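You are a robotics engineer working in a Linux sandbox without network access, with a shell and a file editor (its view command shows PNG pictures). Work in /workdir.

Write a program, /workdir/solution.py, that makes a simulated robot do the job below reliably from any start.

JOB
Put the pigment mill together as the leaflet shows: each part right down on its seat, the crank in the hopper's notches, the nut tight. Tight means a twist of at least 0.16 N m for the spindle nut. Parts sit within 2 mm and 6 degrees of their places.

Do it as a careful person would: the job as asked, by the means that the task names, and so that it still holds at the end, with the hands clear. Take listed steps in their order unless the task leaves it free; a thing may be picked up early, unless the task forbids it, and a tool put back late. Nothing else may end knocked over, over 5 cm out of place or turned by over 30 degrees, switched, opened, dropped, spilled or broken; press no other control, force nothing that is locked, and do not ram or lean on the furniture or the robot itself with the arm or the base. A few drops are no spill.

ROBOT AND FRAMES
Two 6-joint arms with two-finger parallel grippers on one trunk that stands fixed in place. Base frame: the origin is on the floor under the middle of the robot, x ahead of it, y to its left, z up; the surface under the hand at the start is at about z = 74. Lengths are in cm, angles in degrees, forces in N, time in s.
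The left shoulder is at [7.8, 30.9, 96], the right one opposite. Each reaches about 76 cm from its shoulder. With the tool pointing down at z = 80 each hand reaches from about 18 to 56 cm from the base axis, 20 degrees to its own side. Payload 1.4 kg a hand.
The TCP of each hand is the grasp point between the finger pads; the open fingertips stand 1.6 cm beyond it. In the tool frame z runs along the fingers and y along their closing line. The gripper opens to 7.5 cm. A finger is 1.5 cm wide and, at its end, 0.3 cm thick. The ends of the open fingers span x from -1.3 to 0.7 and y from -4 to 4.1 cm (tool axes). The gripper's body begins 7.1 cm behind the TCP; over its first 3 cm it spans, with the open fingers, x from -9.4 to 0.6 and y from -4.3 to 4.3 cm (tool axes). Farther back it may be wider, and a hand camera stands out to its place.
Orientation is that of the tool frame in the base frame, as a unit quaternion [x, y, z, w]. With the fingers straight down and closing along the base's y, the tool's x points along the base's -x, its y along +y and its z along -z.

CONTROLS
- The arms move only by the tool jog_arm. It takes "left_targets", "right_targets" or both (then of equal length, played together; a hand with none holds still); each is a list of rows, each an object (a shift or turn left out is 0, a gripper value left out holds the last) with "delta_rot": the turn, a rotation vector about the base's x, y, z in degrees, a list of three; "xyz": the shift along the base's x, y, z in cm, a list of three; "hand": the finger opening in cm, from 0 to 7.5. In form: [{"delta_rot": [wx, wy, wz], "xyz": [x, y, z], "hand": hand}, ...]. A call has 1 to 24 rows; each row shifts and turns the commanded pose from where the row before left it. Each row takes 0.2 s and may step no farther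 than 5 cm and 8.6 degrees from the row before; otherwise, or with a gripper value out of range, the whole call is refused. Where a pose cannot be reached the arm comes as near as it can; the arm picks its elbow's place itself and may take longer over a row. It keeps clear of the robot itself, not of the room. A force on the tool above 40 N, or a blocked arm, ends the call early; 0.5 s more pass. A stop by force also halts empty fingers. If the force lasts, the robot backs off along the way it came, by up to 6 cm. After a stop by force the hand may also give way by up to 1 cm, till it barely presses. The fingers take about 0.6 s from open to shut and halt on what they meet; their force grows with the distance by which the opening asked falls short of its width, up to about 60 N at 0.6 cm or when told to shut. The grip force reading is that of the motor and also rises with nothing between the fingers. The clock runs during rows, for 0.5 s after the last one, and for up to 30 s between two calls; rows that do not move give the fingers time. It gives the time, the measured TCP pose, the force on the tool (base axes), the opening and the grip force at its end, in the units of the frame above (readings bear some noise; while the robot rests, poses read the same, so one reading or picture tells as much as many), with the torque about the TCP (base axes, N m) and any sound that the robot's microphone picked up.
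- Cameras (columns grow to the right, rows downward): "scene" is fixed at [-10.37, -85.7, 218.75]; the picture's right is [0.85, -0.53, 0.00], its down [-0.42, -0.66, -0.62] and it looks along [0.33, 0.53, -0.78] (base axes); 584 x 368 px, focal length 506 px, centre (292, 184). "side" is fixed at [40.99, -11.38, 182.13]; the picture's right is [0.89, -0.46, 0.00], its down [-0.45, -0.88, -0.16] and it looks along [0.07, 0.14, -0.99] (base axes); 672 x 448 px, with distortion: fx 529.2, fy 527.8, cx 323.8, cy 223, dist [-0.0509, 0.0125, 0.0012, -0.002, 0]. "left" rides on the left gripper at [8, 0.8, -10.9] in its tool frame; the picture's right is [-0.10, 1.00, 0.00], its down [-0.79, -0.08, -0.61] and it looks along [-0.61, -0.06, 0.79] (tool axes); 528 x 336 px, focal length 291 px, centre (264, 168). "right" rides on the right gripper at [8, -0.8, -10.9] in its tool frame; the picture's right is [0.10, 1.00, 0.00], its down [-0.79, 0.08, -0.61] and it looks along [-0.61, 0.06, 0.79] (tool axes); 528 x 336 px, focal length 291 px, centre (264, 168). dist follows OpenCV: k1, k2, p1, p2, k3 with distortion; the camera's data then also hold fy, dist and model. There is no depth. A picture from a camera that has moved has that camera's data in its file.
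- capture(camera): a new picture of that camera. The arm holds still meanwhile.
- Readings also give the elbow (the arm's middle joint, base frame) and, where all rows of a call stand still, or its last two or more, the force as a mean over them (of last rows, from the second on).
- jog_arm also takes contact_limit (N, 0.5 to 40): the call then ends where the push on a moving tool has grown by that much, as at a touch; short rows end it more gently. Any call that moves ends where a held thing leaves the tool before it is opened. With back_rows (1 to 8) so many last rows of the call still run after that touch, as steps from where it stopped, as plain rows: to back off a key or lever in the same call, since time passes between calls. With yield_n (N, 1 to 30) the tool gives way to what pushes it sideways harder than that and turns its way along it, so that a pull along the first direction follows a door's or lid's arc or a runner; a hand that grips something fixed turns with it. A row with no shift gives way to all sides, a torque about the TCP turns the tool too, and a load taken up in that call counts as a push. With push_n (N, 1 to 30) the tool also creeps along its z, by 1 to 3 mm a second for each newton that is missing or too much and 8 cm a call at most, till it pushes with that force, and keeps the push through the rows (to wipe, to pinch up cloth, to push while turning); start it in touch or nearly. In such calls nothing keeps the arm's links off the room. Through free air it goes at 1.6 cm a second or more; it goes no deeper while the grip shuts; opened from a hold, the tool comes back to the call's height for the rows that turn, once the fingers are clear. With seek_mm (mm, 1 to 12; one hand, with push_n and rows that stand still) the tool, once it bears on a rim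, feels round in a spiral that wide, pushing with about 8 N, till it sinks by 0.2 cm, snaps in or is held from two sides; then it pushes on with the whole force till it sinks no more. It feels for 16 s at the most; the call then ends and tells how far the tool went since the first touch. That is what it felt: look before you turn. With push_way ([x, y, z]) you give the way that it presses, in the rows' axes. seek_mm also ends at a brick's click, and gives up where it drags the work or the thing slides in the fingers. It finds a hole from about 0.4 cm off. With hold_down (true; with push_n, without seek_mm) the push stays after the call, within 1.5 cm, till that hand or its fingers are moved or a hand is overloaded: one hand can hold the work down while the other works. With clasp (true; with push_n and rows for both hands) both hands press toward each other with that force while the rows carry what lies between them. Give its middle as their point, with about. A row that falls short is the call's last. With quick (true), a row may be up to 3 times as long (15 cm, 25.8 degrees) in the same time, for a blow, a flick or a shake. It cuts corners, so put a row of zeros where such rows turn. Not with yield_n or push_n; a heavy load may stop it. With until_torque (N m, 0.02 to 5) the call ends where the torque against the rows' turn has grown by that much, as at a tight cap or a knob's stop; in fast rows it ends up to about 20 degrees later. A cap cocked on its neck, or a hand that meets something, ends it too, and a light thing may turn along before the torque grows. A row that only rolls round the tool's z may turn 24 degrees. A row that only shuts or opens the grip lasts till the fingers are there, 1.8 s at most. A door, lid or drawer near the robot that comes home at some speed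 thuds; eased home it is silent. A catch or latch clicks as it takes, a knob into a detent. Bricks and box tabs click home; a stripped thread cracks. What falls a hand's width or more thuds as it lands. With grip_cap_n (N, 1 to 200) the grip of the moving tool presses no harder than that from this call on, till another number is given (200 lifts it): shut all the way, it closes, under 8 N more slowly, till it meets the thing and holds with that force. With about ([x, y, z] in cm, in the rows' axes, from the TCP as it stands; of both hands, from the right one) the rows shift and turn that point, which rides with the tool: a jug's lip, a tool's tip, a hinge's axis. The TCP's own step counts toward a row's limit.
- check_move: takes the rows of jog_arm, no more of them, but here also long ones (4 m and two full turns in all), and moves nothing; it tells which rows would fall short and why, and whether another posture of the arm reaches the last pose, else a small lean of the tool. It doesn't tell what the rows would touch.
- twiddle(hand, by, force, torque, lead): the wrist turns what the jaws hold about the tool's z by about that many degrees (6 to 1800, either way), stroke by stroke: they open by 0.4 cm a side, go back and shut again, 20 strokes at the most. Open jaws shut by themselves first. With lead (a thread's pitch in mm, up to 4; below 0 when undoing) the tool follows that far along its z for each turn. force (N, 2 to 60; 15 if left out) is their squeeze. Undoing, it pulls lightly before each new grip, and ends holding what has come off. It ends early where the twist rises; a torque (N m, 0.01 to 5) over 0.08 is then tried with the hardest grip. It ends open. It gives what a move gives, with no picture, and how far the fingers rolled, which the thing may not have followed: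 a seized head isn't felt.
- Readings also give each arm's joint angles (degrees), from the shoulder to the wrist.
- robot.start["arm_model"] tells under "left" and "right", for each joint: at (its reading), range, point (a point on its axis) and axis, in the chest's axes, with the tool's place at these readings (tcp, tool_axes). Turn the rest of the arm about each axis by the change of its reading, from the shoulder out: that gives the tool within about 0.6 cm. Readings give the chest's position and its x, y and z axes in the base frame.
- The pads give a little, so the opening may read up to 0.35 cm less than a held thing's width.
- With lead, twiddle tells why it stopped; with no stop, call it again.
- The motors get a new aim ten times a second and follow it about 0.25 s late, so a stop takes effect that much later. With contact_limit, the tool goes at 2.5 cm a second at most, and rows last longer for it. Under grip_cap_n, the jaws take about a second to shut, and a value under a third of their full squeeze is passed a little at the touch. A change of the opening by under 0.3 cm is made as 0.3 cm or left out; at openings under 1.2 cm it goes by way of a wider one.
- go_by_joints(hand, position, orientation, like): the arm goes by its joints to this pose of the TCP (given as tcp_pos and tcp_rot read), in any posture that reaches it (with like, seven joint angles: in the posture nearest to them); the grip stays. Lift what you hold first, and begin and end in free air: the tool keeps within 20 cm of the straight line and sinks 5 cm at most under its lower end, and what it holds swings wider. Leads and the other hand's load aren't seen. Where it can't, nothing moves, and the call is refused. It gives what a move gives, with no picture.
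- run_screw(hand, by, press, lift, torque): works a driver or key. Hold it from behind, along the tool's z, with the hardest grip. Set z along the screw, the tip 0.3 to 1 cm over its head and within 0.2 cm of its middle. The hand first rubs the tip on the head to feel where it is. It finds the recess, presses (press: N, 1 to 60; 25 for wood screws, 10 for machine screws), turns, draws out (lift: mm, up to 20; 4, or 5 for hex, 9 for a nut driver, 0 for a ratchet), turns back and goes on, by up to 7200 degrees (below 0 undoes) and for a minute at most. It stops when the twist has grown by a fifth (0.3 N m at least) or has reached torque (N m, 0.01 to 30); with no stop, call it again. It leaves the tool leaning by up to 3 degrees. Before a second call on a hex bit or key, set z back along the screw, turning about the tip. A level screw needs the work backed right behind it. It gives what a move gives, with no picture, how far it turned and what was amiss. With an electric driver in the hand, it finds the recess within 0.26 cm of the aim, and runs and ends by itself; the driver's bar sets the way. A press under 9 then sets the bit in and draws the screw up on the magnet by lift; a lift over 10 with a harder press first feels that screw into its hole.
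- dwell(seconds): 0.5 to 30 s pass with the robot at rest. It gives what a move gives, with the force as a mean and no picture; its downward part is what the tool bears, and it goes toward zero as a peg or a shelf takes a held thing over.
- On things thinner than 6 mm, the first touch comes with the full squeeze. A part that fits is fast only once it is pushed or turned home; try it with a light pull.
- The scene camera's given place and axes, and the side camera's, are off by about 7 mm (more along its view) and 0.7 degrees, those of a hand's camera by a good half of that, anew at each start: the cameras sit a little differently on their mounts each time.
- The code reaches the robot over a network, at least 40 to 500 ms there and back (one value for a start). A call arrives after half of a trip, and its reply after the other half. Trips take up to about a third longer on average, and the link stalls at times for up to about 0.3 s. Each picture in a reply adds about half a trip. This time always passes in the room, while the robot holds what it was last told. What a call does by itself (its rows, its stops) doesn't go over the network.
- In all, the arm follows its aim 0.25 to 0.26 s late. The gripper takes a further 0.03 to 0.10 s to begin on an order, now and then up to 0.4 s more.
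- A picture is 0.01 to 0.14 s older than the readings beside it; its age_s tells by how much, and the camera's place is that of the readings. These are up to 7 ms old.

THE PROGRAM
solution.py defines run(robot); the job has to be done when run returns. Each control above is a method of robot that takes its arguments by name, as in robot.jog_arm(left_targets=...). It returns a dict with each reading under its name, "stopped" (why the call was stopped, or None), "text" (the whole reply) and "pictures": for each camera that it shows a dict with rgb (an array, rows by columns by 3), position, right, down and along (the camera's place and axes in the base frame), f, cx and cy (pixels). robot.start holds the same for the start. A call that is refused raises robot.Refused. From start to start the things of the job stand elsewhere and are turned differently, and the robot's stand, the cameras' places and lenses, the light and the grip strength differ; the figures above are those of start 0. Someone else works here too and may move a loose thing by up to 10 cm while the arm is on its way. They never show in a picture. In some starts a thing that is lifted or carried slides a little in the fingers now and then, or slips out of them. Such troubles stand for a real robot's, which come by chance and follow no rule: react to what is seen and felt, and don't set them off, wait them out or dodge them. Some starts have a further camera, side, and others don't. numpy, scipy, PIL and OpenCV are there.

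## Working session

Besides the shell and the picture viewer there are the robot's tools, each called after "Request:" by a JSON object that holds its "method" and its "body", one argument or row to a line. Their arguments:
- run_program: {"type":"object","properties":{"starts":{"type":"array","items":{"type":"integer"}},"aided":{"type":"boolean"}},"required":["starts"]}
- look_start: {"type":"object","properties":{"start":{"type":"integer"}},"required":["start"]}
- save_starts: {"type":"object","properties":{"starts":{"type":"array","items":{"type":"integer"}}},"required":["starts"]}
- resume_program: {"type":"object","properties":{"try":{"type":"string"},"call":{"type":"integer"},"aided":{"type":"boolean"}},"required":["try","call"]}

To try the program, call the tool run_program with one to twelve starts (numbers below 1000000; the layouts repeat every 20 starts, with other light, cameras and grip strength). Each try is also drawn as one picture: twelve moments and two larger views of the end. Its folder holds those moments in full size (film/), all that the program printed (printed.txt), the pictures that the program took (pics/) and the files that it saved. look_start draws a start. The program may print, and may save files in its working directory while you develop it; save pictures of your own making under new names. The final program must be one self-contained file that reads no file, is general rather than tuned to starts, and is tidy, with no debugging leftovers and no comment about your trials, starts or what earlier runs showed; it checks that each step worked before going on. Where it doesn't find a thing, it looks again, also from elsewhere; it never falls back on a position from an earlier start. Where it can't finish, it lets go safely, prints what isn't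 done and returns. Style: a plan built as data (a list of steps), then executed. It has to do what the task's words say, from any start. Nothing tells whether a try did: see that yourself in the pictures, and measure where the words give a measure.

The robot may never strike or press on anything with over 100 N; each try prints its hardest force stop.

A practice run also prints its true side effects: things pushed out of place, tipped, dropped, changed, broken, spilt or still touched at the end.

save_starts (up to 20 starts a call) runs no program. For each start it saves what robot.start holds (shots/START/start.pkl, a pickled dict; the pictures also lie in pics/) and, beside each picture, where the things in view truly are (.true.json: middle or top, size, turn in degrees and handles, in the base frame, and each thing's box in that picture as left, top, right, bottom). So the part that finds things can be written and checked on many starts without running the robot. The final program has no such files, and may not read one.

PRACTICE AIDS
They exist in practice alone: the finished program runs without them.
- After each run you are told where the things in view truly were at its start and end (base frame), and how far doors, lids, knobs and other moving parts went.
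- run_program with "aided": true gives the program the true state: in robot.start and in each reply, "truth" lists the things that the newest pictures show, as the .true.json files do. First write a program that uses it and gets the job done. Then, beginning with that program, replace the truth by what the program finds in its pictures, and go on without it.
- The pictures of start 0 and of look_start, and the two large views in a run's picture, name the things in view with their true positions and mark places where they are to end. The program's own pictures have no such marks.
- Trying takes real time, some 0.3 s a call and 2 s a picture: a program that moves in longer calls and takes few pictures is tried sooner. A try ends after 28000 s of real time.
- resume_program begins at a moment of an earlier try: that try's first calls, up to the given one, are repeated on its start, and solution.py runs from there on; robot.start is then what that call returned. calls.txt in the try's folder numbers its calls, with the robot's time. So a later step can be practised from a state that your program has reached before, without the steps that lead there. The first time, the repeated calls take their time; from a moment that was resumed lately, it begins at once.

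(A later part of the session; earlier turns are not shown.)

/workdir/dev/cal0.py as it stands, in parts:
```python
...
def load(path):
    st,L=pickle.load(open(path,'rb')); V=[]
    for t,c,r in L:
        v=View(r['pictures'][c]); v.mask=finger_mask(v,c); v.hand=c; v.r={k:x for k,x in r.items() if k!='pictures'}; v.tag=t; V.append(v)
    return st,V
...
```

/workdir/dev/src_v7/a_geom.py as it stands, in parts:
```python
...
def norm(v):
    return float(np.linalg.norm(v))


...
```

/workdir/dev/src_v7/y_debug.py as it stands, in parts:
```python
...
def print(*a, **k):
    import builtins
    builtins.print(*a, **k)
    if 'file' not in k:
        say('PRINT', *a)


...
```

View /workdir/z.png

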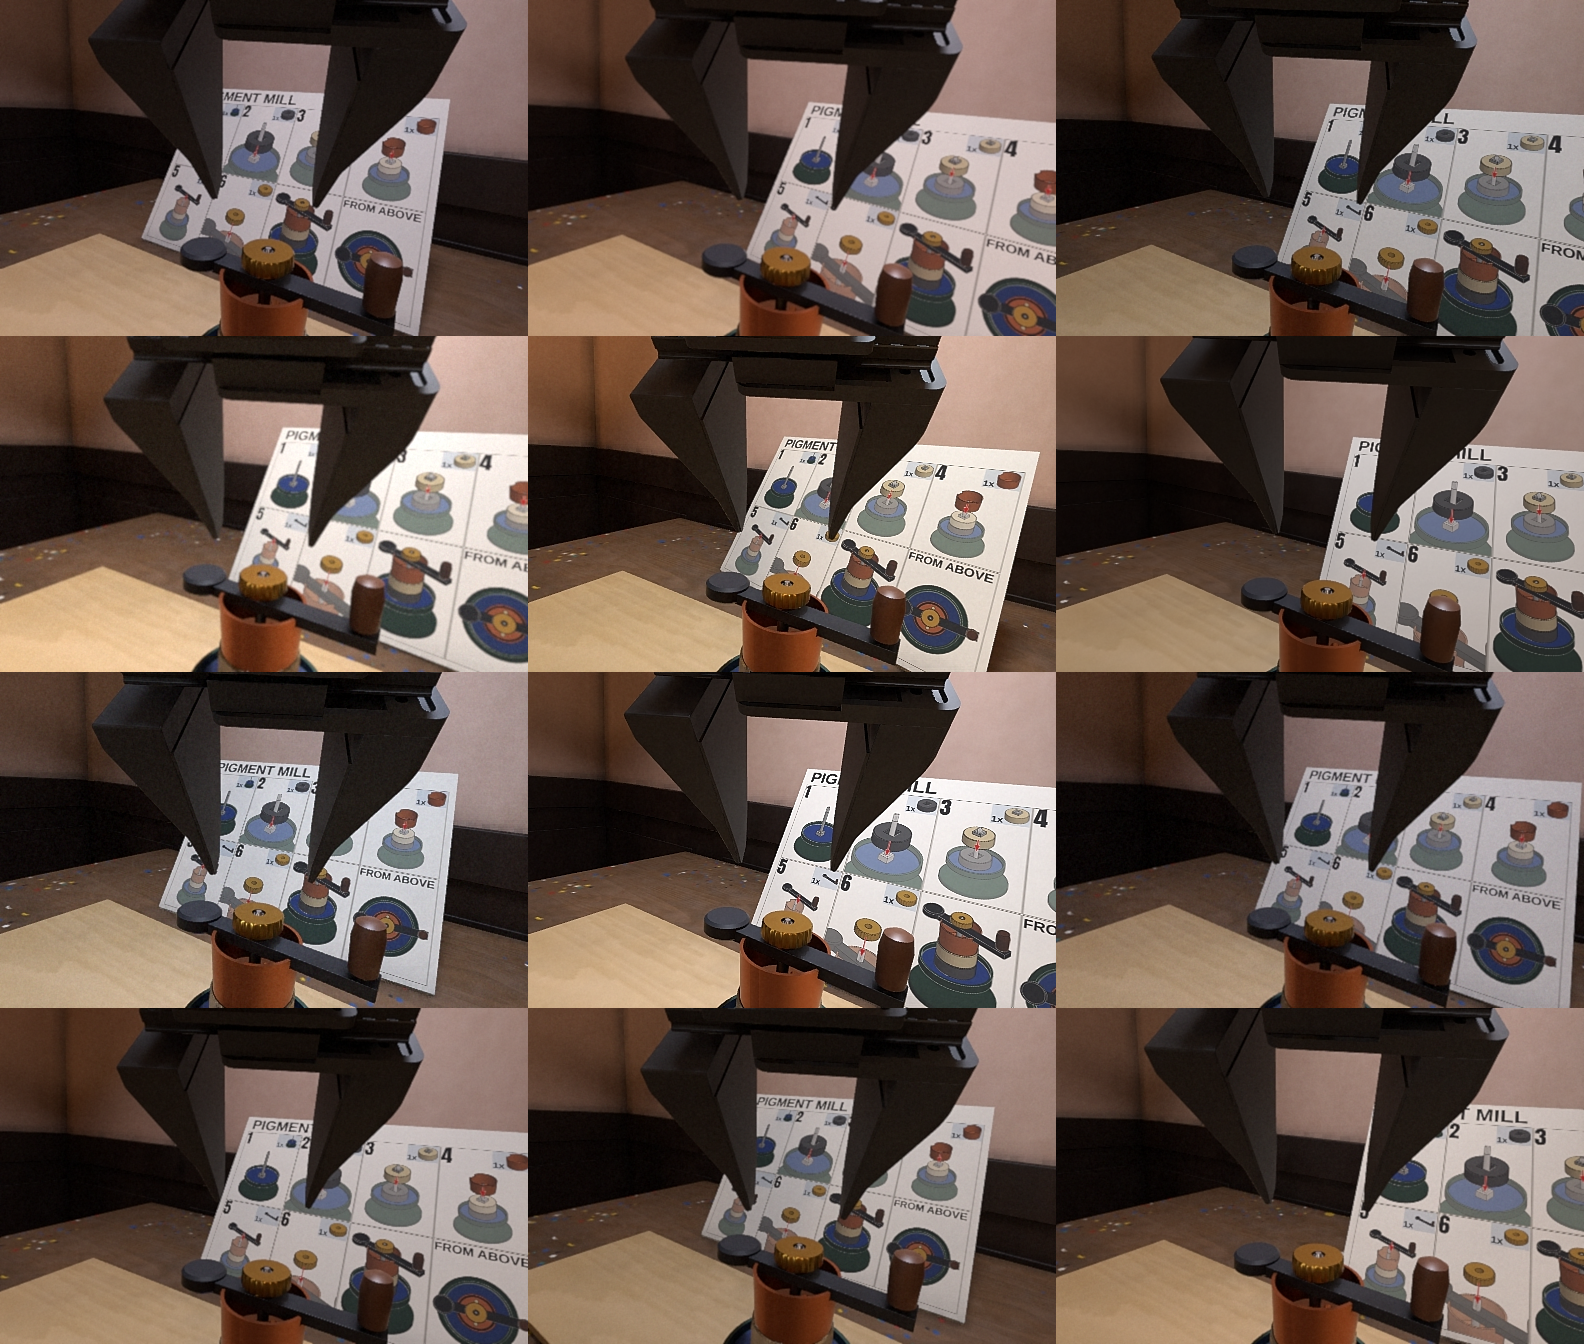

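View /workdir/start0/pics/000_side.png

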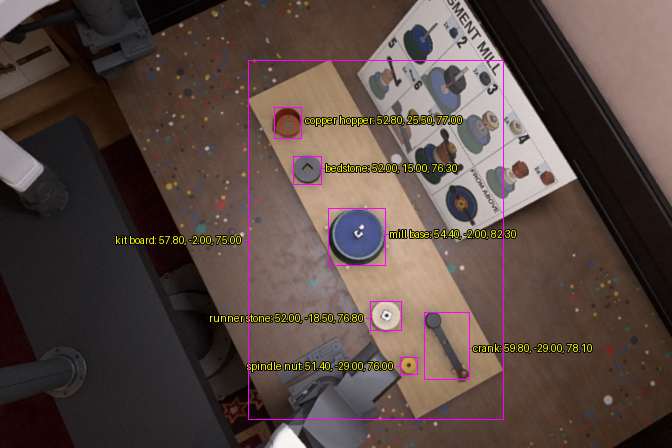

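Request:
{"method": "run_program", "body": {
  "starts": [112,113,114,115,116,117,118,119,120,121,122,123]
}}

```text
start 112: the program ran to its end; ended at 854 s after 690 calls; force stops 0; side effects: none; picture: runs/022_start112/film.png
truly, at the start (base frame, cm): bedstone middle [52.0, 15.0, 76.3], turned -70.0 degrees; runner stone middle [52.0, -18.5, 76.8], turned -55.0 degrees; copper hopper middle [52.8, 25.5, 77.0], turned -30.0 degrees; crank middle [59.8, -29.0, 78.1], turned -90.0 degrees; spindle nut middle [51.4, -29.0, 76.0], turned -90.0 degrees
truly, at the end (base frame, cm): bedstone middle [54.5, -2.0, 80.9], turned -91.0 degrees; runner stone middle [54.5, -1.9, 83.4], turned -88.0 degrees; copper hopper middle [54.5, -1.9, 85.8], turned -91.0 degrees; crank middle [54.4, -2.5, 88.9], turned -92.0 degrees; spindle nut middle [54.5, -1.9, 88.5], turned -81.0 degrees; mill base middle [54.5, -1.9, 82.3], turned -91.0 degrees; kit board middle [57.8, -2.0, 75.0], turned -90.0 degrees
Trouble with the runner stone: the right hand was stopped: stopped in row 5 (right hand): the held thing left the tool; the commanded pose is now the measured one.
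The mill is put together.

start 113: the program ran to its end; ended at 1030 s after 706 calls; force stops 0; side effects: none; picture: runs/022_start113/film.png
truly, at the start (base frame, cm): bedstone middle [52.0, 15.0, 76.3], turned -70.0 degrees; runner stone middle [52.0, -18.5, 76.8], turned -55.0 degrees; copper hopper middle [52.8, 25.5, 77.0], turned -30.0 degrees; crank middle [59.8, -29.0, 78.1], turned -90.0 degrees; spindle nut middle [51.4, -29.0, 76.0], turned -90.0 degrees
truly, at the end (base frame, cm): bedstone middle [54.5, -1.9, 80.9], turned -90.0 degrees; runner stone middle [54.5, -1.9, 83.4], turned -84.0 degrees; copper hopper middle [54.5, -1.9, 85.8], turned -87.0 degrees; crank middle [54.5, -2.5, 88.9], turned -89.0 degrees; spindle nut middle [54.5, -1.9, 88.5], turned -80.0 degrees; mill base middle [54.5, -1.9, 82.3], turned -91.0 degrees; kit board middle [57.8, -2.0, 75.0], turned -90.0 degrees
The mill is put together.

start 114: the program ran to its end; ended at 880 s after 686 calls; force stops 0; side effects: none; picture: runs/022_start114/film.png
truly, at the start (base frame, cm): bedstone middle [52.0, 15.0, 76.3], turned -70.0 degrees; runner stone middle [52.0, -18.5, 76.8], turned -55.0 degrees; copper hopper middle [52.8, 25.5, 77.0], turned -30.0 degrees; crank middle [59.8, -29.0, 78.1], turned -90.0 degrees; spindle nut middle [51.4, -29.0, 76.0], turned -90.0 degrees
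truly, at the end (base frame, cm): bedstone middle [54.5, -1.9, 80.9], turned -91.0 degrees; runner stone middle [54.6, -1.9, 83.4], turned -91.0 degrees; copper hopper middle [54.6, -1.9, 85.8], turned -90.0 degrees; crank middle [54.6, -2.4, 88.9], turned -88.0 degrees; spindle nut middle [54.5, -1.9, 88.5], turned -77.0 degrees; mill base middle [54.5, -1.9, 82.3], turned -91.0 degrees; kit board middle [57.8, -2.0, 75.0], turned -90.0 degrees
The mill is put together.

start 115: the program ran to its end; ended at 928 s after 691 calls; force stops 0; side effects: none; picture: runs/022_start115/film.png
truly, at the start (base frame, cm): bedstone middle [52.0, 15.0, 76.3], turned -70.0 degrees; runner stone middle [52.0, -18.5, 76.8], turned -55.0 degrees; copper hopper middle [52.8, 25.5, 77.0], turned -30.0 degrees; crank middle [59.8, -29.0, 78.1], turned -90.0 degrees; spindle nut middle [51.4, -29.0, 76.0], turned -90.0 degrees
truly, at the end (base frame, cm): bedstone middle [54.6, -1.9, 80.9], turned -91.0 degrees; runner stone middle [54.7, -1.9, 83.4], turned -91.0 degrees; copper hopper middle [54.7, -1.9, 85.8], turned -92.0 degrees; crank middle [54.6, -2.3, 88.9], turned -92.0 degrees; spindle nut middle [54.6, -1.9, 88.5], turned -80.0 degrees; mill base middle [54.6, -1.9, 82.3], turned -91.0 degrees; kit board middle [57.8, -2.0, 75.0], turned -90.0 degrees
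The mill is put together.

start 116: the program ran to its end; ended at 852 s after 675 calls; force stops 0; side effects: none; picture: runs/022_start116/film.png
truly, at the start (base frame, cm): bedstone middle [52.0, 15.0, 76.3], turned -70.0 degrees; runner stone middle [52.0, -18.5, 76.8], turned -55.0 degrees; copper hopper middle [52.8, 25.5, 77.0], turned -30.0 degrees; crank middle [59.8, -29.0, 78.1], turned -90.0 degrees; spindle nut middle [51.4, -29.0, 76.0], turned -90.0 degrees
truly, at the end (base frame, cm): bedstone middle [54.6, -2.0, 80.9], turned -90.0 degrees; runner stone middle [54.6, -1.9, 83.4], turned -90.0 degrees; copper hopper middle [54.6, -1.9, 85.8], turned -90.0 degrees; crank middle [54.6, -2.4, 88.9], turned -89.0 degrees; spindle nut middle [54.5, -1.9, 88.5], turned -81.0 degrees; mill base middle [54.5, -1.9, 82.3], turned -91.0 degrees; kit board middle [57.8, -2.0, 75.0], turned -90.0 degrees
The mill is put together.

start 117: the program ran to its end; ended at 995 s after 766 calls; force stops 0; side effects: none; picture: runs/022_start117/film.png
truly, at the start (base frame, cm): bedstone middle [52.0, 15.0, 76.3], turned -70.0 degrees; runner stone middle [52.0, -18.5, 76.8], turned -55.0 degrees; copper hopper middle [52.8, 25.5, 77.0], turned -30.0 degrees; crank middle [59.8, -29.0, 78.1], turned -90.0 degrees; spindle nut middle [51.4, -29.0, 76.0], turned -90.0 degrees
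truly, at the end (base frame, cm): bedstone middle [54.5, -1.9, 80.9], turned -89.0 degrees; runner stone middle [54.6, -1.9, 83.4], turned -91.0 degrees; copper hopper middle [54.6, -1.9, 85.8], turned -91.0 degrees; crank middle [54.6, -2.4, 88.9], turned -90.0 degrees; spindle nut middle [54.5, -1.9, 88.5], turned -81.0 degrees; mill base middle [54.5, -1.9, 82.3], turned -91.0 degrees; kit board middle [57.8, -2.0, 75.0], turned -90.0 degrees
Trouble with the bedstone: the left hand was stopped: stopped in row 7 (left hand): the held thing left the tool; the commanded pose is now the measured one.
Trouble with the bedstone: the left hand was stopped: stopped in row 3 (left hand): the held thing left the tool; the commanded pose is now the measured one.
Trouble with the copper hopper: the left hand was stopped: stopped in row 4 (left hand): the held thing left the tool; the commanded pose is now the measured one.
The mill is put together.

start 118: the program ran to its end; ended at 950 s after 662 calls; force stops 0; side effects: none; picture: runs/022_start118/film.png
truly, at the start (base frame, cm): bedstone middle [52.0, 15.0, 76.3], turned -70.0 degrees; runner stone middle [52.0, -18.5, 76.8], turned -55.0 degrees; copper hopper middle [52.8, 25.5, 77.0], turned -30.0 degrees; crank middle [59.8, -29.0, 78.1], turned -90.0 degrees; spindle nut middle [51.4, -29.0, 76.0], turned -90.0 degrees; mill base middle [54.4, -2.0, 82.3], turned -90.0 degrees; kit board middle [57.8, -2.0, 75.0], turned -90.0 degrees
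truly, at the end (base frame, cm): bedstone middle [54.2, -2.0, 80.9], turned -96.0 degrees; runner stone middle [54.2, -2.0, 83.4], turned -95.0 degrees; copper hopper middle [54.2, -2.0, 85.8], turned -95.0 degrees; crank middle [54.1, -2.6, 88.9], turned -94.0 degrees; spindle nut middle [54.2, -2.0, 88.5], turned -85.0 degrees; mill base middle [54.2, -2.0, 82.3], turned -94.0 degrees; kit board middle [57.8, -2.0, 75.0], turned -90.0 degrees
The mill is put together.

start 119: the program ran to its end; ended at 945 s after 694 calls; force stops 0; side effects: none; picture: runs/022_start119/film.png
truly, at the start (base frame, cm): bedstone middle [52.0, 15.0, 76.3], turned -70.0 degrees; runner stone middle [52.0, -18.5, 76.8], turned -55.0 degrees; copper hopper middle [52.8, 25.5, 77.0], turned -30.0 degrees; crank middle [59.8, -29.0, 78.1], turned -90.0 degrees; spindle nut middle [51.4, -29.0, 76.0], turned -90.0 degrees
truly, at the end (base frame, cm): bedstone middle [54.5, -2.0, 80.9], turned -90.0 degrees; runner stone middle [54.5, -1.9, 83.4], turned -88.0 degrees; copper hopper middle [54.5, -1.9, 85.8], turned -87.0 degrees; crank middle [54.5, -2.5, 88.9], turned -88.0 degrees; spindle nut middle [54.5, -1.9, 88.5], turned -80.0 degrees; mill base middle [54.5, -1.9, 82.3], turned -91.0 degrees; kit board middle [57.8, -2.0, 75.0], turned -90.0 degrees
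The mill is put together.

start 120: the program ran to its end; ended at 952 s after 731 calls; force stops 0; side effects: none; picture: runs/022_start120/film.png
truly, at the start (base frame, cm): bedstone middle [52.0, 15.0, 76.3], turned -70.0 degrees; runner stone middle [52.0, -18.5, 76.8], turned -55.0 degrees; copper hopper middle [52.8, 25.5, 77.0], turned -30.0 degrees; crank middle [59.8, -29.0, 78.1], turned -90.0 degrees; spindle nut middle [51.4, -29.0, 76.0], turned -90.0 degrees
truly, at the end (base frame, cm): bedstone middle [54.5, -2.0, 80.9], turned -91.0 degrees; runner stone middle [54.6, -1.9, 83.4], turned -91.0 degrees; copper hopper middle [54.6, -1.9, 85.8], turned -91.0 degrees; crank middle [54.5, -2.4, 88.9], turned -90.0 degrees; spindle nut middle [54.5, -1.9, 88.5], turned -80.0 degrees; mill base middle [54.5, -1.9, 82.3], turned -91.0 degrees; kit board middle [57.8, -2.0, 75.0], turned -90.0 degrees
Trouble with the crank: lost sight of the crank.
The mill is put together.

start 121: the program ran to its end; ended at 914 s after 736 calls; force stops 0; side effects: none; picture: runs/022_start121/film.png
truly, at the start (base frame, cm): bedstone middle [52.0, 15.0, 76.3], turned -70.0 degrees; runner stone middle [52.0, -18.5, 76.8], turned -55.0 degrees; copper hopper middle [52.8, 25.5, 77.0], turned -30.0 degrees; crank middle [59.8, -29.0, 78.1], turned -90.0 degrees; spindle nut middle [51.4, -29.0, 76.0], turned -90.0 degrees
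truly, at the end (base frame, cm): bedstone middle [54.6, -2.0, 80.9], turned -92.0 degrees; runner stone middle [54.6, -1.9, 83.4], turned -96.0 degrees; copper hopper middle [54.6, -1.9, 85.8], turned -93.0 degrees; crank middle [54.6, -2.5, 88.9], turned -92.0 degrees; spindle nut middle [54.6, -1.9, 88.5], turned -78.0 degrees; mill base middle [54.6, -1.9, 82.3], turned -91.0 degrees; kit board middle [57.8, -2.0, 75.0], turned -90.0 degrees
The mill is put together.

start 122: the program ran to its end; ended at 932 s after 700 calls; force stops 0; side effects: none; picture: runs/022_start122/film.png
truly, at the start (base frame, cm): bedstone middle [52.0, 15.0, 76.3], turned -70.0 degrees; runner stone middle [52.0, -18.5, 76.8], turned -55.0 degrees; copper hopper middle [52.8, 25.5, 77.0], turned -30.0 degrees; crank middle [59.8, -29.0, 78.1], turned -90.0 degrees; spindle nut middle [51.4, -29.0, 76.0], turned -90.0 degrees
truly, at the end (base frame, cm): bedstone middle [54.5, -2.0, 80.9], turned -90.0 degrees; runner stone middle [54.6, -2.0, 83.4], turned -88.0 degrees; copper hopper middle [54.5, -2.0, 85.8], turned -87.0 degrees; crank middle [54.5, -2.5, 88.9], turned -88.0 degrees; spindle nut middle [54.5, -1.9, 88.5], turned -79.0 degrees; mill base middle [54.5, -1.9, 82.3], turned -91.0 degrees; kit board middle [57.8, -2.0, 75.0], turned -90.0 degrees
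The mill is put together.

start 123: the program ran to its end; ended at 908 s after 700 calls; force stops 0; side effects: none; picture: runs/022_start123/film.png
truly, at the start (base frame, cm): bedstone middle [52.0, 15.0, 76.3], turned -70.0 degrees; runner stone middle [52.0, -18.5, 76.8], turned -55.0 degrees; copper hopper middle [52.8, 25.5, 77.0], turned -30.0 degrees; crank middle [59.8, -29.0, 78.1], turned -90.0 degrees; spindle nut middle [51.4, -29.0, 76.0], turned -90.0 degrees
truly, at the end (base frame, cm): bedstone middle [54.5, -1.9, 80.9], turned -91.0 degrees; runner stone middle [54.6, -1.9, 83.4], turned -92.0 degrees; copper hopper middle [54.6, -1.9, 85.8], turned -88.0 degrees; crank middle [54.6, -2.4, 88.9], turned -86.0 degrees; spindle nut middle [54.5, -1.9, 88.5], turned -82.0 degrees; mill base middle [54.5, -1.9, 82.3], turned -91.0 degrees; kit board middle [57.8, -2.0, 75.0], turned -90.0 degrees
The mill is put together.
```

```bash
cd /workdir; cat dev/src/y_debug.py | cut -c1-220; cat dev/k3.py; ls runs | tr '\n' ' '
```

```text
# ================================================================ development hooks
import pickle, time, sys
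np.set_printoptions(suppress=True, precision=2, linewidth=220)
LOG = []
DBG = dict(n=0, calls=0, truth=None, t=0.0, snap=True)


def draw(world, arm, pic, scale=2):
    im = cv2.resize((255 * (pic.rgb / 255) ** .7).astype(np.uint8), None, fx=scale, fy=scale, interpolation=cv2.INTER_CUBIC)
    for t in [arm] + [p for p in world.parts.values() if p.known and not isinstance(p.parent, Part)]:
        T = inv(arm.camera.pose()) @ t.pose()
        E = world.visible_edges(t, arm.camera, pic)(T)
        if len(E) < 2:
            continue
        uv, n, _ = pic.marks(T, E)
        off, w = pic.nearest_edges(uv, n, 1)
        for p, o, ww in zip(uv, off, w):
            cv2.circle(im, tuple(int(x) for x in np.round(((p + .5) * scale - .5) * 16)), int(7 * scale), (0, 255, 0) if ww > .2 and abs(o) < .8 else (255, 0, 0), -1, cv2.LINE_AA, 4)
    return im


class Spy:
    def __init__(self, robot):
        self.robot, self.start, self.Refused = robot, robot.start, robot.Refused

    def __getattr__(self, name):
        f = getattr(self.robot, name)

        def call(**kw):
            r = f(**kw)
            DBG['calls'] += 1
            DBG['t'] = r.get('time_s', DBG['t'])
            DBG['last'] = r
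            LOG.append((name, kw, {k: ({c: {a: b for a, b in d.items() if a != 'rgb'} for c, d in v.items()} if k == 'pictures' else v) for k, v in r.items()}))
            if r.get('truth'):
                DBG['truth'] = r.get('truth')
            if r.get('stopped'):
                say('   STOPPED', r['stopped'][:90])
            for l in r['text'].splitlines():
                if 'sound' in l.lower() or 'heard' in l.lower():
                    say('   SOUND', l)
            return r
        return call


def say(*a):
    with open('dbg.txt', 'a') as f:
        print(f"[{DBG['calls']:4d} {DBG['t']:6.1f}]", *a, file=f)


def print(*a, **k):
    import builtins
    builtins.print(*a, **k)
    if 'file' not in k:
        say('PRINT', *a)


def truth_of(name):
    for t in DBG['truth'] or []:
        if t['name'] == name:
            return f"TRUE {t['centre']} yaw {t['yaw']} tilt {t['tilt']} foot {t['foot_top_z'][0]}"
    return ''


def debug_rel(job, part, hand):
    T = job.on_mill(part)
    say(f"   {part.name} rel {T[:3, 3]} yaw {yaw_of(part.pose()):.1f} (mill {yaw_of(job.mill.pose()):.1f}) tilt {turn_of(leaning(T))[:2]}",
        truth_of(part.name), 'F', hand.arm.force, 'w', hand.arm.opening)


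def after(cls, name):
    def deco(post):
        f = getattr(cls, name)

        def g(self, *a, **k):
            DBG['caller_' + name] = sys._getframe(1).f_code.co_name
            r = f(self, *a, **k)
            post(self, r, *a, **k)
            return r
        setattr(cls, name, g)
    return deco


NOTES = []


@after(Hand, 'picture')
def _(self, r):
    DBG['pic'] = r
    NOTES.clear()


SCORES = []


@after(World, 'fit')
def _(self, r, thing, *a):
    SCORES.append((DBG['caller_fit'], r.score))


@after(World, 'track')
def _(self, r, thing, *a):
    sc = [s for c, s in SCORES if c == 'track']
    SCORES.clear()
    if r is not None or sc[0]:
        NOTES.append(f"{thing.name[:4]} {'/'.join('%.2f' % s for i, s in enumerate(sc) if i == 0 or s > sc[0] + .06 or i > 1)}{'' if r else '!' if r is False else '?'}")


@after(World, 'sharpen_yaw')
def _(self, r, part, *a):
    NOTES.append(f"y{yaw_of(part.pose()):.0f}")


@after(World, 'check_yaw')
def _(self, r, part, *a):
    NOTES.append(f"Y:{part.name[:4]} {yaw_of(part.pose()):.0f}")


@after(World, 'search')
def _(self, r, part, *a):
    best = max([s for c, s in SCORES if c == 'attempt'], default=0)
    SCORES.clear()
    NOTES.append(f"S:{part.name[:4]} {best:.2f}" + (f"@{part.pose()[:3, 3].round(1)} y{yaw_of(part.pose()):.0f} t{tilt_of(part.pose()):.0f}" if r else ''))


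@after(Job, 'look')
def _(job, r, hand, *a, **k):
    tag = DBG['caller_look'].strip('<>').replace('close_in', 'approach')
    say(DBG['n'], hand.name, tag, ' '.join(NOTES))
    if DBG['snap'] and (tag != 'regrip_nut' or DBG['n'] % 5 == 0):
        cv2.imwrite(f"v{DBG['n']:03d}_{hand.name[0]}_{tag}.jpg", draw(job.world, hand.arm, DBG['pic'])[..., ::-1], [1, 88])
    DBG['n'] += 1


@after(Job, 'snug')
def _(job, r, hand, idle):
    say('SNUG', r, 'idle', idle)


@after(Job, 'observe')
def _(job, r, hand, fitting):
    debug_rel(job, job.part(fitting.model), hand)


@after(Job, 'sink')
def _(job, r, hand, part, *a, **k):
    say('    sink', round(job.height(part), 2), 'behind', round(r, 2), job.on_mill(part)[:2, 3], hand.arm.force)


@after(Job, 'plan_grasp')
def _(job, r, fitting):
    say('PLAN', fitting.model.name, r[0].name, np.array(r[1:]), truth_of(fitting.model.name))


@after(Job, 'swing')
def _(job, r, hand, *a, **k):
    tr = {t['name'][:4]: t['yaw'] for t in DBG['truth'] or [] if t['name'] in ('spindle nut', 'crank', 'mill base')}
    say('    swing hd', round(hand.heading(), 1), 'z', round(job.height(job.part(NUT)), 3), 'F', hand.arm.force, 'T', hand.arm.torque, 'w', hand.arm.opening, DBG['last'][hand.name + '_finger_force'], tr)


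def save_state(job, name):
    w = job.world
    st = dict(doubt=w.doubt, board=w.board.local, crank_yaw=job.crank_yaw, calls=DBG['calls'], lead=[h.aim for h in job.hands],
              arms=[(a.errors, a.camera.local, a.angles) for a in w.arms], worker=job.hands.index(job.worker) if job.worker else None, source=job.source,
              parts={n: (p.local, p.known, w.members.index(p.parent) if p.parent else None) for n, p in w.parts.items()}, start=dict(job.hands[0].robot.start))
    pickle.dump(st, open(f'state_{name}.pkl', 'wb'))
    say('SAVED', name)


def load_state(robot):
    st = pickle.loads(STATE)
    robot.start = st['start']
    job = Job(robot)
    w = job.world
    w.board.local, job.crank_yaw, job.source = st['board'], st['crank_yaw'], st.get('source')
    job.worker = None if st.get('worker') is None else job.hands[st['worker']]
    for a, h, (e, c, q), lead in zip(w.arms, job.hands, st['arms'], st['lead']):
        a.errors, a.camera.local, a.angles, a.cache, h.aim = e, c, q, None, lead
    for n, (T, known, parent) in st['parts'].items():
        p = w.parts[n]
        p.local, p.known, p.parent = T, known, None if parent is None else w.members[parent]
    w.doubt = st['doubt']
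    DBG['calls'] = st['calls']
    job.hands[0].jog([{}])
    return job


def logged(i, step):
    def action(job, *a):
        step[1](job, *a)
        if a and isinstance(a[0], Model):
            debug_rel(job, job.part(a[0]), job.hands[0])
        save_state(job, str(i))
    return (step[0], action) + tuple(step[2:])


PLAN[:] = [logged(i, s) for i, s in enumerate(PLAN)]
plain_run = run


def run(robot):
    try:
        plain_run(Spy(robot))
    finally:
        pickle.dump((dict(robot.start), LOG), open('log.pkl', 'wb'))


@after(Job, 'stir')
def _(job, r, hand, part, yaw, sweep):
    say('    STIR', sweep, job.on_mill(part)[:3, 3], hand.arm.force, 'lean', round(hand.lean()))
import pickle,sys,numpy as np,glob
np.set_printoptions(suppress=True, precision=2, linewidth=220)
st,L=pickle.load(open(glob.glob('/workdir/runs/'+sys.argv[1])[0]+'/log.pkl','rb'))
for i in range(int(sys.argv[2])-1,min(len(L),int(sys.argv[3]))):
    n,kw,r=L[i]
    if n!='capture': continue
    print(i+1,kw['camera'],' | '.join(f"{t['name'][:4]} {t['centre']} y{t['yaw']} t{t['tilt']} f{t['foot_top_z']}" for t in r.get('truth',[]) if t['name'][:4] in sys.argv[4].split(',')))
002_start7 003_start0 004_start0 005_start1 005_start2 006_start0 006_start1 006_start2 006_start3 007_start1 008_start0 009_start0 009_start1 010_start0 011_start0 012_start4 012_start5 012_start6 012_start7 013_start10 013_start11 013_start12 013_start13 013_start14 013_start15 013_start16 013_start17 013_start18 013_start19 013_start8 013_start9 014_start0 014_start1 014_start10 014_start11 014_start12 014_start13 014_start16 014_start18 014_start19 014_start2 014_start3 014_start9 015_start20 015_start21 015_start22 015_start23 015_start24 015_start25 015_start26 015_start27 015_start28 015_start29 015_start30 015_start31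 016_start21 016_start22 016_start25 016_start26 016_start32 016_start33 016_start34 016_start35 016_start36 016_start37 016_start38 016_start39 017_start22 017_start40 017_start41 017_start42 017_start43 017_start44 017_start45 017_start46 017_start47 017_start48 017_start49 017_start50 018_start45 018_start51 018_start52 018_start53 018_start54 018_start55 018_start56 018_start57 018_start58 018_start59 018_start60 018_start61 019_start22 019_start40 019_start43 019_start44 019_start45 019_start46 019_start49 019_start52 019_start53 019_start57 019_start58 019_start61 020_start21 020_start22 020_start27 020_start30 020_start33 020_start35 020_start37 020_start39 020_start40 020_start44 020_start53 020_start58 021_start100 021_start101 021_start102 021_start103 021_start104 021_start105 021_start106 021_start107 021_start108 021_start109 021_start110 021_start111 022_start112 022_start113 022_start114 022_start115 022_start116 022_start117 022_start118 022_start119 022_start120 022_start121 022_start122 022_start123 
```

```bash
cd /workdir/dev; cat > yw.py <<'E'
import pickle,sys,glob,math,numpy as np
def yaw(T): return math.degrees(math.atan2(T[1,0]-T[0,1],T[0,0]+T[1,1]))
def wrap(a,p=90): return (a+p/2)%p-p/2
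names=['bedstone','runner stone','copper hopper','crank']
for d in sorted(sum((glob.glob('/workdir/runs/'+g) for g in sys.argv[1:]),[])):
    try: st,L=pickle.load(open(d+'/log.pkl','rb'))
    except Exception: continue
    out=[]
    for k in (2,3,4,5,6,8):
        try: s=pickle.load(open(f'{d}/state_{k}.pkl','rb'))
        except Exception: out.append('-'); continue
        tr={}
        for n,kw,r in L[:s['calls']]:
            for t in r.get('truth') or []: tr[t['name']]=t['yaw']
        mem=['mill base','bedstone','runner stone','copper hopper','crank','spindle nut']
        def P(n):
            T,_,par=s['parts'][n]
            if par is not None and par>=5: return P(mem[par-5])@T
            return T
        m=yaw(P('mill base'))
        ns=names[1:min(k,4)]
        out.append(f"{k}: "+' '.join(f"{wrap(tr[n]-tr['mill base']):+.0f}({wrap(yaw(P(n))-m):+.0f})" for n in ns))
    print(d.split('/')[-1][:11].ljust(11),' | '.join(out))
E
python3 yw.py '015*' '016*' '017*' '018*'
```

```text
015_start20 2: +0(+1) | 3: +0(+1) +0(-0) | 4: +0(+1) +0(+0) +1(+1) | 5: +0(+0) -1(-1) +1(+1) | 6: +0(+1) -1(-0) +1(+1) | 8: +0(+0) +0(-1) +1(+0)
015_start21 2: -20(-9) | 3: -15(-15) -14(-11) | 4: -15(-15) -13(-11) -13(-10) | 5: -15(-16) -13(-11) -13(-11) | 6: -9(-10) -6(-5) -4(-2) | 8: -9(-10) -6(-6) -4(-2)
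015_start22 2: +0(+0) | 3: -2(-0) +0(+0) | 4: -2(-0) +1(+1) +2(+2) | 5: -2(-1) +0(+0) +2(+1) | 6: -2(-0) +0(+0) +2(+2) | 8: -2(-1) +0(+0) +2(+1)
015_start23 2: +0(+0) | 3: -1(+0) -1(+1) | 4: -1(+0) -1(+0) +1(+1) | 5: -1(-0) -1(-0) +0(+1) | 6: -1(-0) -1(-0) +0(+1) | 8: -1(-0) -1(-0) +1(+0)
015_start24 2: +1(+1) | 3: +0(+1) +0(-1) | 4: +1(+1) +1(-1) +2(+2) | 5: +1(+0) +1(-1) +2(+1) | 6: +1(+1) +1(-1) +2(+1) | 8: +1(+0) +2(-2) +2(+1)
015_start25 2: -14(-11) | 3: -13(-12) -12(-11) | 4: -13(-12) -11(-10) -10(-10) | 5: -13(-12) -11(-11) -11(-10) | 6: -6(-5) -3(-4) -1(-0) | 8: -6(-5) -2(-4) +0(-1)
015_start26 2: +1(+0) | 3: +1(+0) +1(+1) | 4: +12(+0) +15(+1) +17(+15) | 5: +11(-0) +15(-0) +17(+15) | 6: +7(-11) +4(-11) +2(+0) | 8: +8(-11) +5(-11) +3(+1)
015_start27 2: +0(+0) | 3: +0(+0) +0(+0) | 4: +1(+0) +4(+0) +6(+6) | 5: +1(+0) +3(+0) +5(+6) | 6: +1(-2) +3(-2) +1(+1) | 8: +1(-2) +3(-2) +1(+1)
015_start28 2: +0(+0) | 3: +0(+1) -1(+1) | 4: +0(+1) +0(+1) +1(+2) | 5: +0(+0) -1(+1) +1(+2) | 6: +0(+0) -1(+1) +1(+2) | 8: +0(+0) +0(+0) +2(+1)
015_start29 2: +1(+1) | 3: +1(+0) +1(+0) | 4: +1(+1) +1(+0) +1(+0) | 5: +1(+1) +1(+1) +3(+1) | 6: +1(+2) +1(+2) +3(+1) | 8: +1(+2) +2(+2) +4(+1)
015_start30 2: +1(+1) | 3: -1(+1) -2(-0) | 4: -1(+1) +1(-1) +1(+1) | 5: -1(-1) +0(-2) +0(+0) | 6: -1(-0) +0(-1) +0(+0) | 8: -1(-1) +1(-2) +1(-0)
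015_start31 2: +1(+1) | 3: +2(+1) +2(+1) | 4: +2(+1) +1(+1) +2(+1) | 5: +2(-0) +1(-0) +1(-0) | 6: +2(+0) +1(+0) +1(+0) | 8: +2(-0) +2(-0) +2(-0)
016_start21 2: +0(-0) | 3: +0(-0) -2(-1) | 4: +0(-0) -1(-3) +0(-1) | 5: +0(-1) -1(-3) +0(-1) | 6: +0(-0) -1(-3) +0(-1) | 8: +0(-0) -1(-3) +1(-1)
016_start22 2: +1(+0) | - | - | - | - | -
016_start25 2: -1(+1) | 3: +0(-0) +0(-0) | 4: +0(-0) +0(+0) +1(+1) | 5: +0(+0) +0(+1) +2(+2) | 6: +0(+0) +0(+1) +2(+2) | 8: +0(+0) +1(+0) +3(+2)
016_start26 2: +0(+0) | 3: +0(+0) +0(-0) | 4: +1(+1) +2(+1) +3(+3) | 5: +0(+0) +2(+0) +3(+3) | 6: +1(+1) +2(+1) +1(+1) | 8: +1(+2) +3(+2) +3(+1)
016_start32 2: -1(+0) | 3: -2(-1) -2(-1) | 4: -1(-0) -2(-1) +0(+1) | 5: -2(-1) -2(-2) -1(-0) | 6: -2(-1) -2(-2) -1(-0) | 8: -1(-1) -1(-2) +0(-0)
016_start33 2: +0(+1) | 3: +0(-0) +3(+2) | 4: +0(-0) +3(+3) +5(+5) | 5: +0(-1) +2(+2) +4(+4) | 6: +0(-1) +2(+3) +2(+1) | 8: +1(-1) +2(+2) +3(+1)
016_start34 2: +0(+0) | 3: +2(+0) +4(+3) | 4: +2(+0) +4(+3) +5(+4) | 5: +2(-0) +4(+3) +5(+3) | 6: +2(+0) +3(+3) +2(+1) | 8: +2(-0) +3(+3) +2(+0)
016_start35 2: +0(+1) | 3: +1(+0) +1(+0) | 4: +1(+0) +1(+1) +1(+1) | 5: +1(+0) +0(+1) +0(+1) | 6: +1(+0) +0(+1) +0(+1) | 8: +1(-0) +1(+0) +1(+0)
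016_start36 2: +0(+0) | 3: +1(+1) +2(+2) | 4: +4(+1) +7(+3) +8(+8) | 5: +3(+1) +6(+2) +7(+7) | 6: +3(-3) +3(-1) +1(+1) | 8: +4(-3) +4(-1) +2(+1)
016_start37 2: +0(+0) | 3: +0(+0) +1(+0) | 4: +1(+0) +1(+1) +2(+2) | 5: +0(+0) +1(+1) +1(+2) | 6: +0(+0) +1(+1) +1(+2) | 8: +0(-0) +1(+0) +1(+1)
016_start38 2: +1(+1) | 3: +0(+1) +0(-1) | 4: +1(+1) +0(-0) +1(+1) | 5: +0(+1) +0(-0) +1(+0) | 6: +0(+1) +0(-0) +1(+0) | 8: +1(+1) +0(-1) +1(+0)
016_start39 2: +3(+2) | 3: +2(+1) +2(-0) | 4: +2(+1) +2(+0) +3(+1) | 5: +2(+1) +1(+0) +2(+1) | 6: +2(+1) +1(+0) +2(+1) | 8: +3(+1) +2(-0) +3(+0)
017_start22 2: +0(+0) | 3: -1(-0) -1(-1) | 4: -1(-0) +1(-1) +1(+1) | 5: -1(-1) +0(-2) +1(+1) | 6: -1(-1) +0(-1) +1(+1) | 8: -1(-1) +1(-2) +2(+1)
017_start40 2: +0(-1) | 3: +0(-0) +0(+1) | 4: +0(-0) +0(+0) +1(+1) | 5: +0(-1) +0(-1) +1(+0) | 6: +0(-1) +0(-0) +1(+0) | 8: +0(-1) +0(-1) +1(-0)
017_start41 2: +1(+1) | 3: +0(+1) -1(-0) | 4: +0(+1) +0(-1) +1(+0) | 5: -1(+0) +0(-1) +0(-0) | 6: -1(+1) +0(-1) +0(+0) | 8: +0(+0) +0(-1) +1(-0)
017_start42 2: +1(+1) | 3: +1(+1) +1(+1) | 4: +1(+1) +1(+0) +1(+1) | 5: +1(-0) +0(-0) +1(-0) | 6: +1(+0) +0(-0) +1(-0) | 8: +1(-0) +1(-0) +1(-1)
017_start43 2: +0(+0) | 3: -1(+0) -1(-0) | 4: +0(+0) +1(-0) +2(+2) | 5: +0(-0) +1(-1) +2(+1) | 6: +0(-0) +1(-1) +2(+2) | 8: +1(-1) +2(-1) +2(+1)
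017_start44 2: -1(-2) | 3: -4(-2) -4(-5) | 4: -4(-2) -4(-5) -3(-3) | 5: -4(-3) -4(-6) -3(-4) | 6: -3(-2) -1(-5) +1(-0) | 8: -3(-2) +0(-5) +2(-0)
017_start45 2: +1(+1) | 3: +0(+1) +0(+0) | 4: +1(+1) +2(+0) +4(+3) | 5: +0(+1) +2(+0) +3(+3) | 6: +0(+1) +1(+0) +1(+0) | 8: +1(+1) +1(+0) +1(+0)
017_start46 2: -2(-1) | 3: -2(-1) -2(-1) | 4: -2(-1) -3(-2) -3(-2) | 5: -2(-1) -3(-1) -3(-2) | 6: -2(-1) -3(-2) -3(-2) | 8: -2(-1) -3(-1) -2(-2)
017_start47 2: +0(+1) | 3: +0(+1) +0(+1) | 4: +0(+1) +0(+0) +1(+2) | 5: +0(+0) +0(-0) +1(+1) | 6: +0(+1) +0(+0) +1(+1) | 8: +1(+0) +0(-0) +2(+1)
017_start48 2: +1(+1) | 3: +1(+0) +1(+0) | 4: +1(+0) +1(-0) +2(+2) | 5: +1(-0) +1(-0) +2(+1) | 6: +1(-0) +1(-0) +2(+1) | 8: +2(-0) +2(-0) +3(+1)
017_start49 2: -1(-1) | 3: -1(-1) -2(-1) | 4: +0(-1) +1(-2) +3(+3) | 5: -1(-1) +1(-2) +3(+3) | 6: -1(-0) +0(-2) +0(+0) | 8: +0(-0) +1(-1) +1(+0)
017_start50 2: +0(-0) | 3: +0(-0) +0(+0) | 4: +0(-0) +0(-1) +0(-1) | 5: +0(-1) +0(-1) -1(-1) | 6: +0(-1) +0(-1) -1(-1) | 8: +0(-1) +1(-1) +0(-2)
018_start45 2: +1(+2) | 3: +0(+1) +0(+0) | 4: +1(+1) +0(+0) +0(+0) | 5: +0(+1) -1(+0) +0(+1) | 6: +0(+1) -1(+0) +0(+0) | 8: +1(+1) +0(-0) +0(-0)
018_start51 2: -1(+0) | 3: -1(-0) -1(-0) | 4: +0(-0) +0(-0) +0(+1) | 5: -1(+0) +0(+0) +1(+1) | 6: -1(+0) +0(+0) +1(+1) | 8: +0(-0) +1(-0) +2(+1)
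018_start52 2: +0(-0) | 3: -1(-0) -1(-1) | 4: +0(-0) +0(-1) +2(+2) | 5: -1(-0) +0(-1) +2(+1) | 6: -1(-0) +0(-1) +2(+1) | 8: +0(-0) +1(-1) +3(+2)
018_start53 2: +0(+1) | - | - | - | - | -
018_start54 2: -1(-0) | 3: -1(-0) -1(-1) | 4: -1(-0) -1(-1) +0(+0) | 5: -1(-0) -1(-1) +0(+0) | 6: -1(-0) -1(-1) +0(-0) | 8: +0(-0) +0(-1) +1(+0)
018_start55 2: +0(+0) | 3: -1(+0) -1(-1) | 4: +0(-0) +0(-1) -1(-1) | 5: -1(-0) -1(-1) -1(-1) | 6: -1(-0) -1(-1) -1(-1) | 8: +0(-1) +0(-2) +0(-2)
018_start56 2: +0(+1) | 3: +0(+1) -1(-0) | 4: +0(+1) +0(-0) +2(+2) | 5: +0(+0) +0(-0) +1(+2) | 6: +0(+0) +0(-0) +1(+1) | 8: +1(-0) +1(-1) +2(+1)
018_start57 2: +0(-0) | 3: +0(+0) +0(+0) | 4: +0(+0) +0(+0) +1(+2) | 5: +0(-0) -1(+0) +1(+1) | 6: +0(-0) -1(+0) +1(+1) | 8: +0(-1) +0(-0) +1(+1)
018_start58 2: +0(+1) | 3: +0(+1) +0(+1) | 4: +0(+1) +0(+0) +1(+2) | 5: +0(+1) -1(+0) +1(+2) | 6: +0(+1) -1(+0) +1(+2) | 8: +0(-0) -1(-0) +1(+1)
018_start59 2: +1(+1) | 3: +2(+1) +2(+2) | 4: +2(+1) +2(+2) +3(+3) | 5: +2(+1) +2(+2) +3(+3) | 6: +2(+2) +2(+2) +1(+1) | 8: +2(+2) +2(+2) +2(+1)
018_start60 2: +1(+1) | 3: +0(+1) +0(+0) | 4: +0(+1) +1(+0) +2(+2) | 5: +0(+1) +3(+0) +5(+2) | 6: +0(+3) +3(+3) +3(+2) | 8: +1(+4) +3(+3) +3(+2)
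018_start61 2: +0(+0) | 3: -1(-1) -1(-1) | 4: +0(-0) +0(-1) +1(+1) | 5: -1(-1) +0(-1) +1(+1) | 6: -1(-1) +0(-1) +1(+1) | 8: +0(-1) +0(-1) +2(+1)
```

```bash
cd /workdir/dev; cat src/z_stress.py; python3 - <<'E'
import pickle,glob,numpy as np
for d in sorted(glob.glob('/workdir/runs/0[12]*')):
    try: st,L=pickle.load(open(d+'/log.pkl','rb'))
    except Exception: continue
    first={}; last={}; held=set()
    for i,(n,kw,r) in enumerate(L):
        for t in r.get('truth') or []:
            c=np.array(t['centre']); nm=t['name']
            if nm not in first: first[nm]=c
            if c[2]>first[nm][2]+0.5: held.add(nm)
            if nm in last and nm not in held and np.linalg.norm(c-last[nm])>1.0:
                print(d.split('/')[-1],i,nm,last[nm],c)
            last[nm]=c
E
```

```text
RNG = [None]
plain_settle, plain_bring, plain_stir, plain_thread = Job.settle, Job.bring, Job.stir, Job.thread_on
ST = dict(bias=None, fail=set(), back=set(), noStir=False)


def s_settle(job, hand, fitting, yaw):
    rng = RNG[0]
    if not fitting.key:
        return plain_settle(job, hand, fitting, yaw)
    a, r = rng.uniform(0, 6.28), rng.choice([0, 0.35, 0.45])
    dy = rng.choice([-1, 1]) * rng.uniform(4, 7) * (rng.random() < 0.7 or r == 0)
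    if fitting.model.name not in ST['fail'] and rng.random() < 0.1:
        dy = 25
    ST['fail'].add(fitting.model.name)
    ST['bias'] = np.array([r * math.cos(a), r * math.sin(a), 0])
    say('STRESS', fitting.model.name, ST['bias'], round(dy, 1))
    try:
        return plain_settle(job, hand, fitting, yaw + dy)
    finally:
        ST['bias'] = None


def s_bring(job, hand, part, height, yaw, tolerance, tries=10):
    if ST['bias'] is not None and tries == 4:
        b, ST['bias'] = ST['bias'], None
        return hand.move(job.mill.pose() @ upright(b + (0, 0, height), yaw) @ inv(part.local), tolerance, part.local[:3, 3], tries=tries)
    return plain_bring(job, hand, part, height, yaw, tolerance, tries)


def s_thread(job, hand, fitting, yaw):
    plain_thread(job, hand, fitting, yaw)
    if fitting.model.name not in ST['back'] and RNG[0].random() < 0.12:
        ST['back'].add(fitting.model.name)
        raise Trouble('STRESS put back')


Job.settle, Job.bring, Job.thread_on = s_settle, s_bring, s_thread
PLAN[:] = PLAN[:5]
dbg_run = run


def run(robot):
    RNG[0] = np.random.default_rng(int(abs(sum(robot.start['left_tcp_pos'])) * 100))
    dbg_run(robot)
013_start10 75 runner stone [ 52.  -18.5  76.8] [ 54.  -16.8  76.8]
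013_start10 77 runner stone [ 54.7 -16.2  76.8] [ 56.7 -14.5  76.8]
013_start13 91 runner stone [ 52.9 -18.2  76.8] [ 61.6 -15.5  76.8]
013_start14 131 copper hopper [53.  25.7 77. ] [56. 29. 77.]
013_start14 132 copper hopper [56. 29. 77.] [56.8 29.8 77. ]
013_start16 14 bedstone [52.  15.  76.3] [56.7 13.5 76.3]
013_start16 15 bedstone [56.7 13.5 76.3] [60.7 12.3 76.3]
013_start18 148 copper hopper [52.8 25.5 77. ] [55.9 21.2 77. ]
013_start18 150 copper hopper [55.9 21.2 77. ] [56.8 19.9 77. ]
013_start19 9 bedstone [52.  15.  76.3] [56.9 12.3 76.3]
013_start8 252 spindle nut [ 51.4 -29.   76. ] [ 52.6 -35.   76. ]
014_start11 9 bedstone [52.2 14.8 76.3] [53.2 13.6 76.3]
014_start11 10 bedstone [53.2 13.6 76.3] [57.   9.2 76.3]
014_start13 10 bedstone [52.  14.9 76.3] [55.8  8.6 76.3]
014_start2 8 bedstone [52.  15.  76.3] [53.9 12.7 76.3]
014_start2 9 bedstone [53.9 12.7 76.3] [55.3 10.9 76.3]
015_start27 8 bedstone [52.  15.  76.3] [53.2 15.5 76.3]
015_start27 9 bedstone [53.2 15.5 76.3] [54.2 16.  76.3]
015_start27 10 bedstone [54.2 16.  76.3] [58.7 17.8 76.3]
016_start22 171 copper hopper [52.8 25.5 77. ] [53.4 22.4 77. ]
016_start22 172 copper hopper [53.4 22.4 77. ] [53.8 20.4 77. ]
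016_start22 173 copper hopper [53.8 20.4 77. ] [54.3 18.4 77. ]
016_start25 288 spindle nut [ 51.4 -29.   76. ] [ 51.4 -31.7  76. ]
016_start25 289 spindle nut [ 51.4 -31.7  76. ] [ 51.4 -36.5  76. ]
016_start26 8 bedstone [52.  15.  76.3] [53.4 14.7 76.3]
016_start26 9 bedstone [53.4 14.7 76.3] [54.7 14.3 76.3]
016_start26 10 bedstone [54.7 14.3 76.3] [57.9 13.5 76.3]
016_start32 82 runner stone [ 52.  -18.5  76.8] [ 54.2 -16.9  76.8]
016_start32 83 runner stone [ 54.2 -16.9  76.8] [ 56.3 -15.3  76.8]
016_start34 10 bedstone [52.  15.  76.3] [55.8  9.9 76.3]
016_start38 8 bedstone [52.  15.  76.3] [52.8 13.8 76.3]
016_start38 10 bedstone [53.3 13.  76.3] [56.1  8.7 76.3]
017_start22 76 runner stone [ 52.  -18.5  76.8] [ 53.5 -18.5  76.8]
017_start22 77 runner stone [ 53.5 -18.5  76.8] [ 58.7 -18.6  76.8]
017_start40 95 runner stone [ 52.  -18.5  76.8] [ 55.1 -16.3  76.8]
017_start40 96 runner stone [ 55.1 -16.3  76.8] [ 57.9 -14.3  76.8]
017_start41 8 bedstone [52.  15.  76.3] [52.7 13.7 76.3]
017_start41 9 bedstone [52.7 13.7 76.3] [54.1 11.1 76.3]
017_start43 85 runner stone [ 52.5 -18.   76.8] [ 55.9 -14.5  76.8]
017_start43 86 runner stone [ 55.9 -14.5  76.8] [ 57.7 -12.8  76.8]
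017_start44 79 runner stone [ 52.  -18.5  76.8] [ 54.7 -17.8  76.8]
017_start44 80 runner stone [ 54.7 -17.8  76.8] [ 61.6 -15.9  76.8]
017_start49 83 runner stone [ 52.  -18.5  76.8] [ 54.6 -17.9  76.8]
017_start49 84 runner stone [ 54.6 -17.9  76.8] [ 59.7 -16.6  76.8]
017_start49 168 copper hopper [52.7 25.5 77.1] [53. 27. 77.]
018_start45 99 runner stone [ 52.  -18.5  76.8] [ 53.5 -18.5  76.8]
018_start45 100 runner stone [ 53.5 -18.5  76.8] [ 59.9 -18.5  76.8]
018_start54 325 spindle nut [ 51.4 -29.   76. ] [ 56.1 -28.7  76. ]
018_start54 326 spindle nut [ 56.1 -28.7  76. ] [ 59.2 -28.5  76. ]
018_start57 335 spindle nut [ 51.7 -28.8  76. ] [ 55.7 -26.4  76. ]
018_start58 112 runner stone [ 52.  -18.5  76.8] [ 56.1 -17.5  76.8]
018_start58 113 runner stone [ 56.1 -17.5  76.8] [ 58.3 -16.9  76.8]
018_start60 19 bedstone [52.  15.  76.3] [53.4  9.5 76.3]
019_start45 220 runner stone [ 52.  -18.5  76.8] [ 53.2 -17.8  76.8]
019_start45 221 runner stone [ 53.2 -17.8  76.8] [ 59.5 -13.6  76.8]
019_start46 22 bedstone [52.  15.  76.3] [54.7  7.9 76.3]
020_start27 98 runner stone [ 52.  -18.5  76.8] [ 57.6 -16.1  76.8]
020_start27 99 runner stone [ 57.6 -16.1  76.8] [ 60.  -15.1  76.8]
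020_start40 18 bedstone [52.  15.  76.3] [54.  13.5 76.3]
020_start40 19 bedstone [54.  13.5 76.3] [58.8  9.9 76.3]
020_start44 102 runner stone [ 52.  -18.5  76.8] [ 54.6 -16.4  76.8]
020_start44 103 runner stone [ 54.6 -16.4  76.8] [ 56.5 -14.9  76.8]
```

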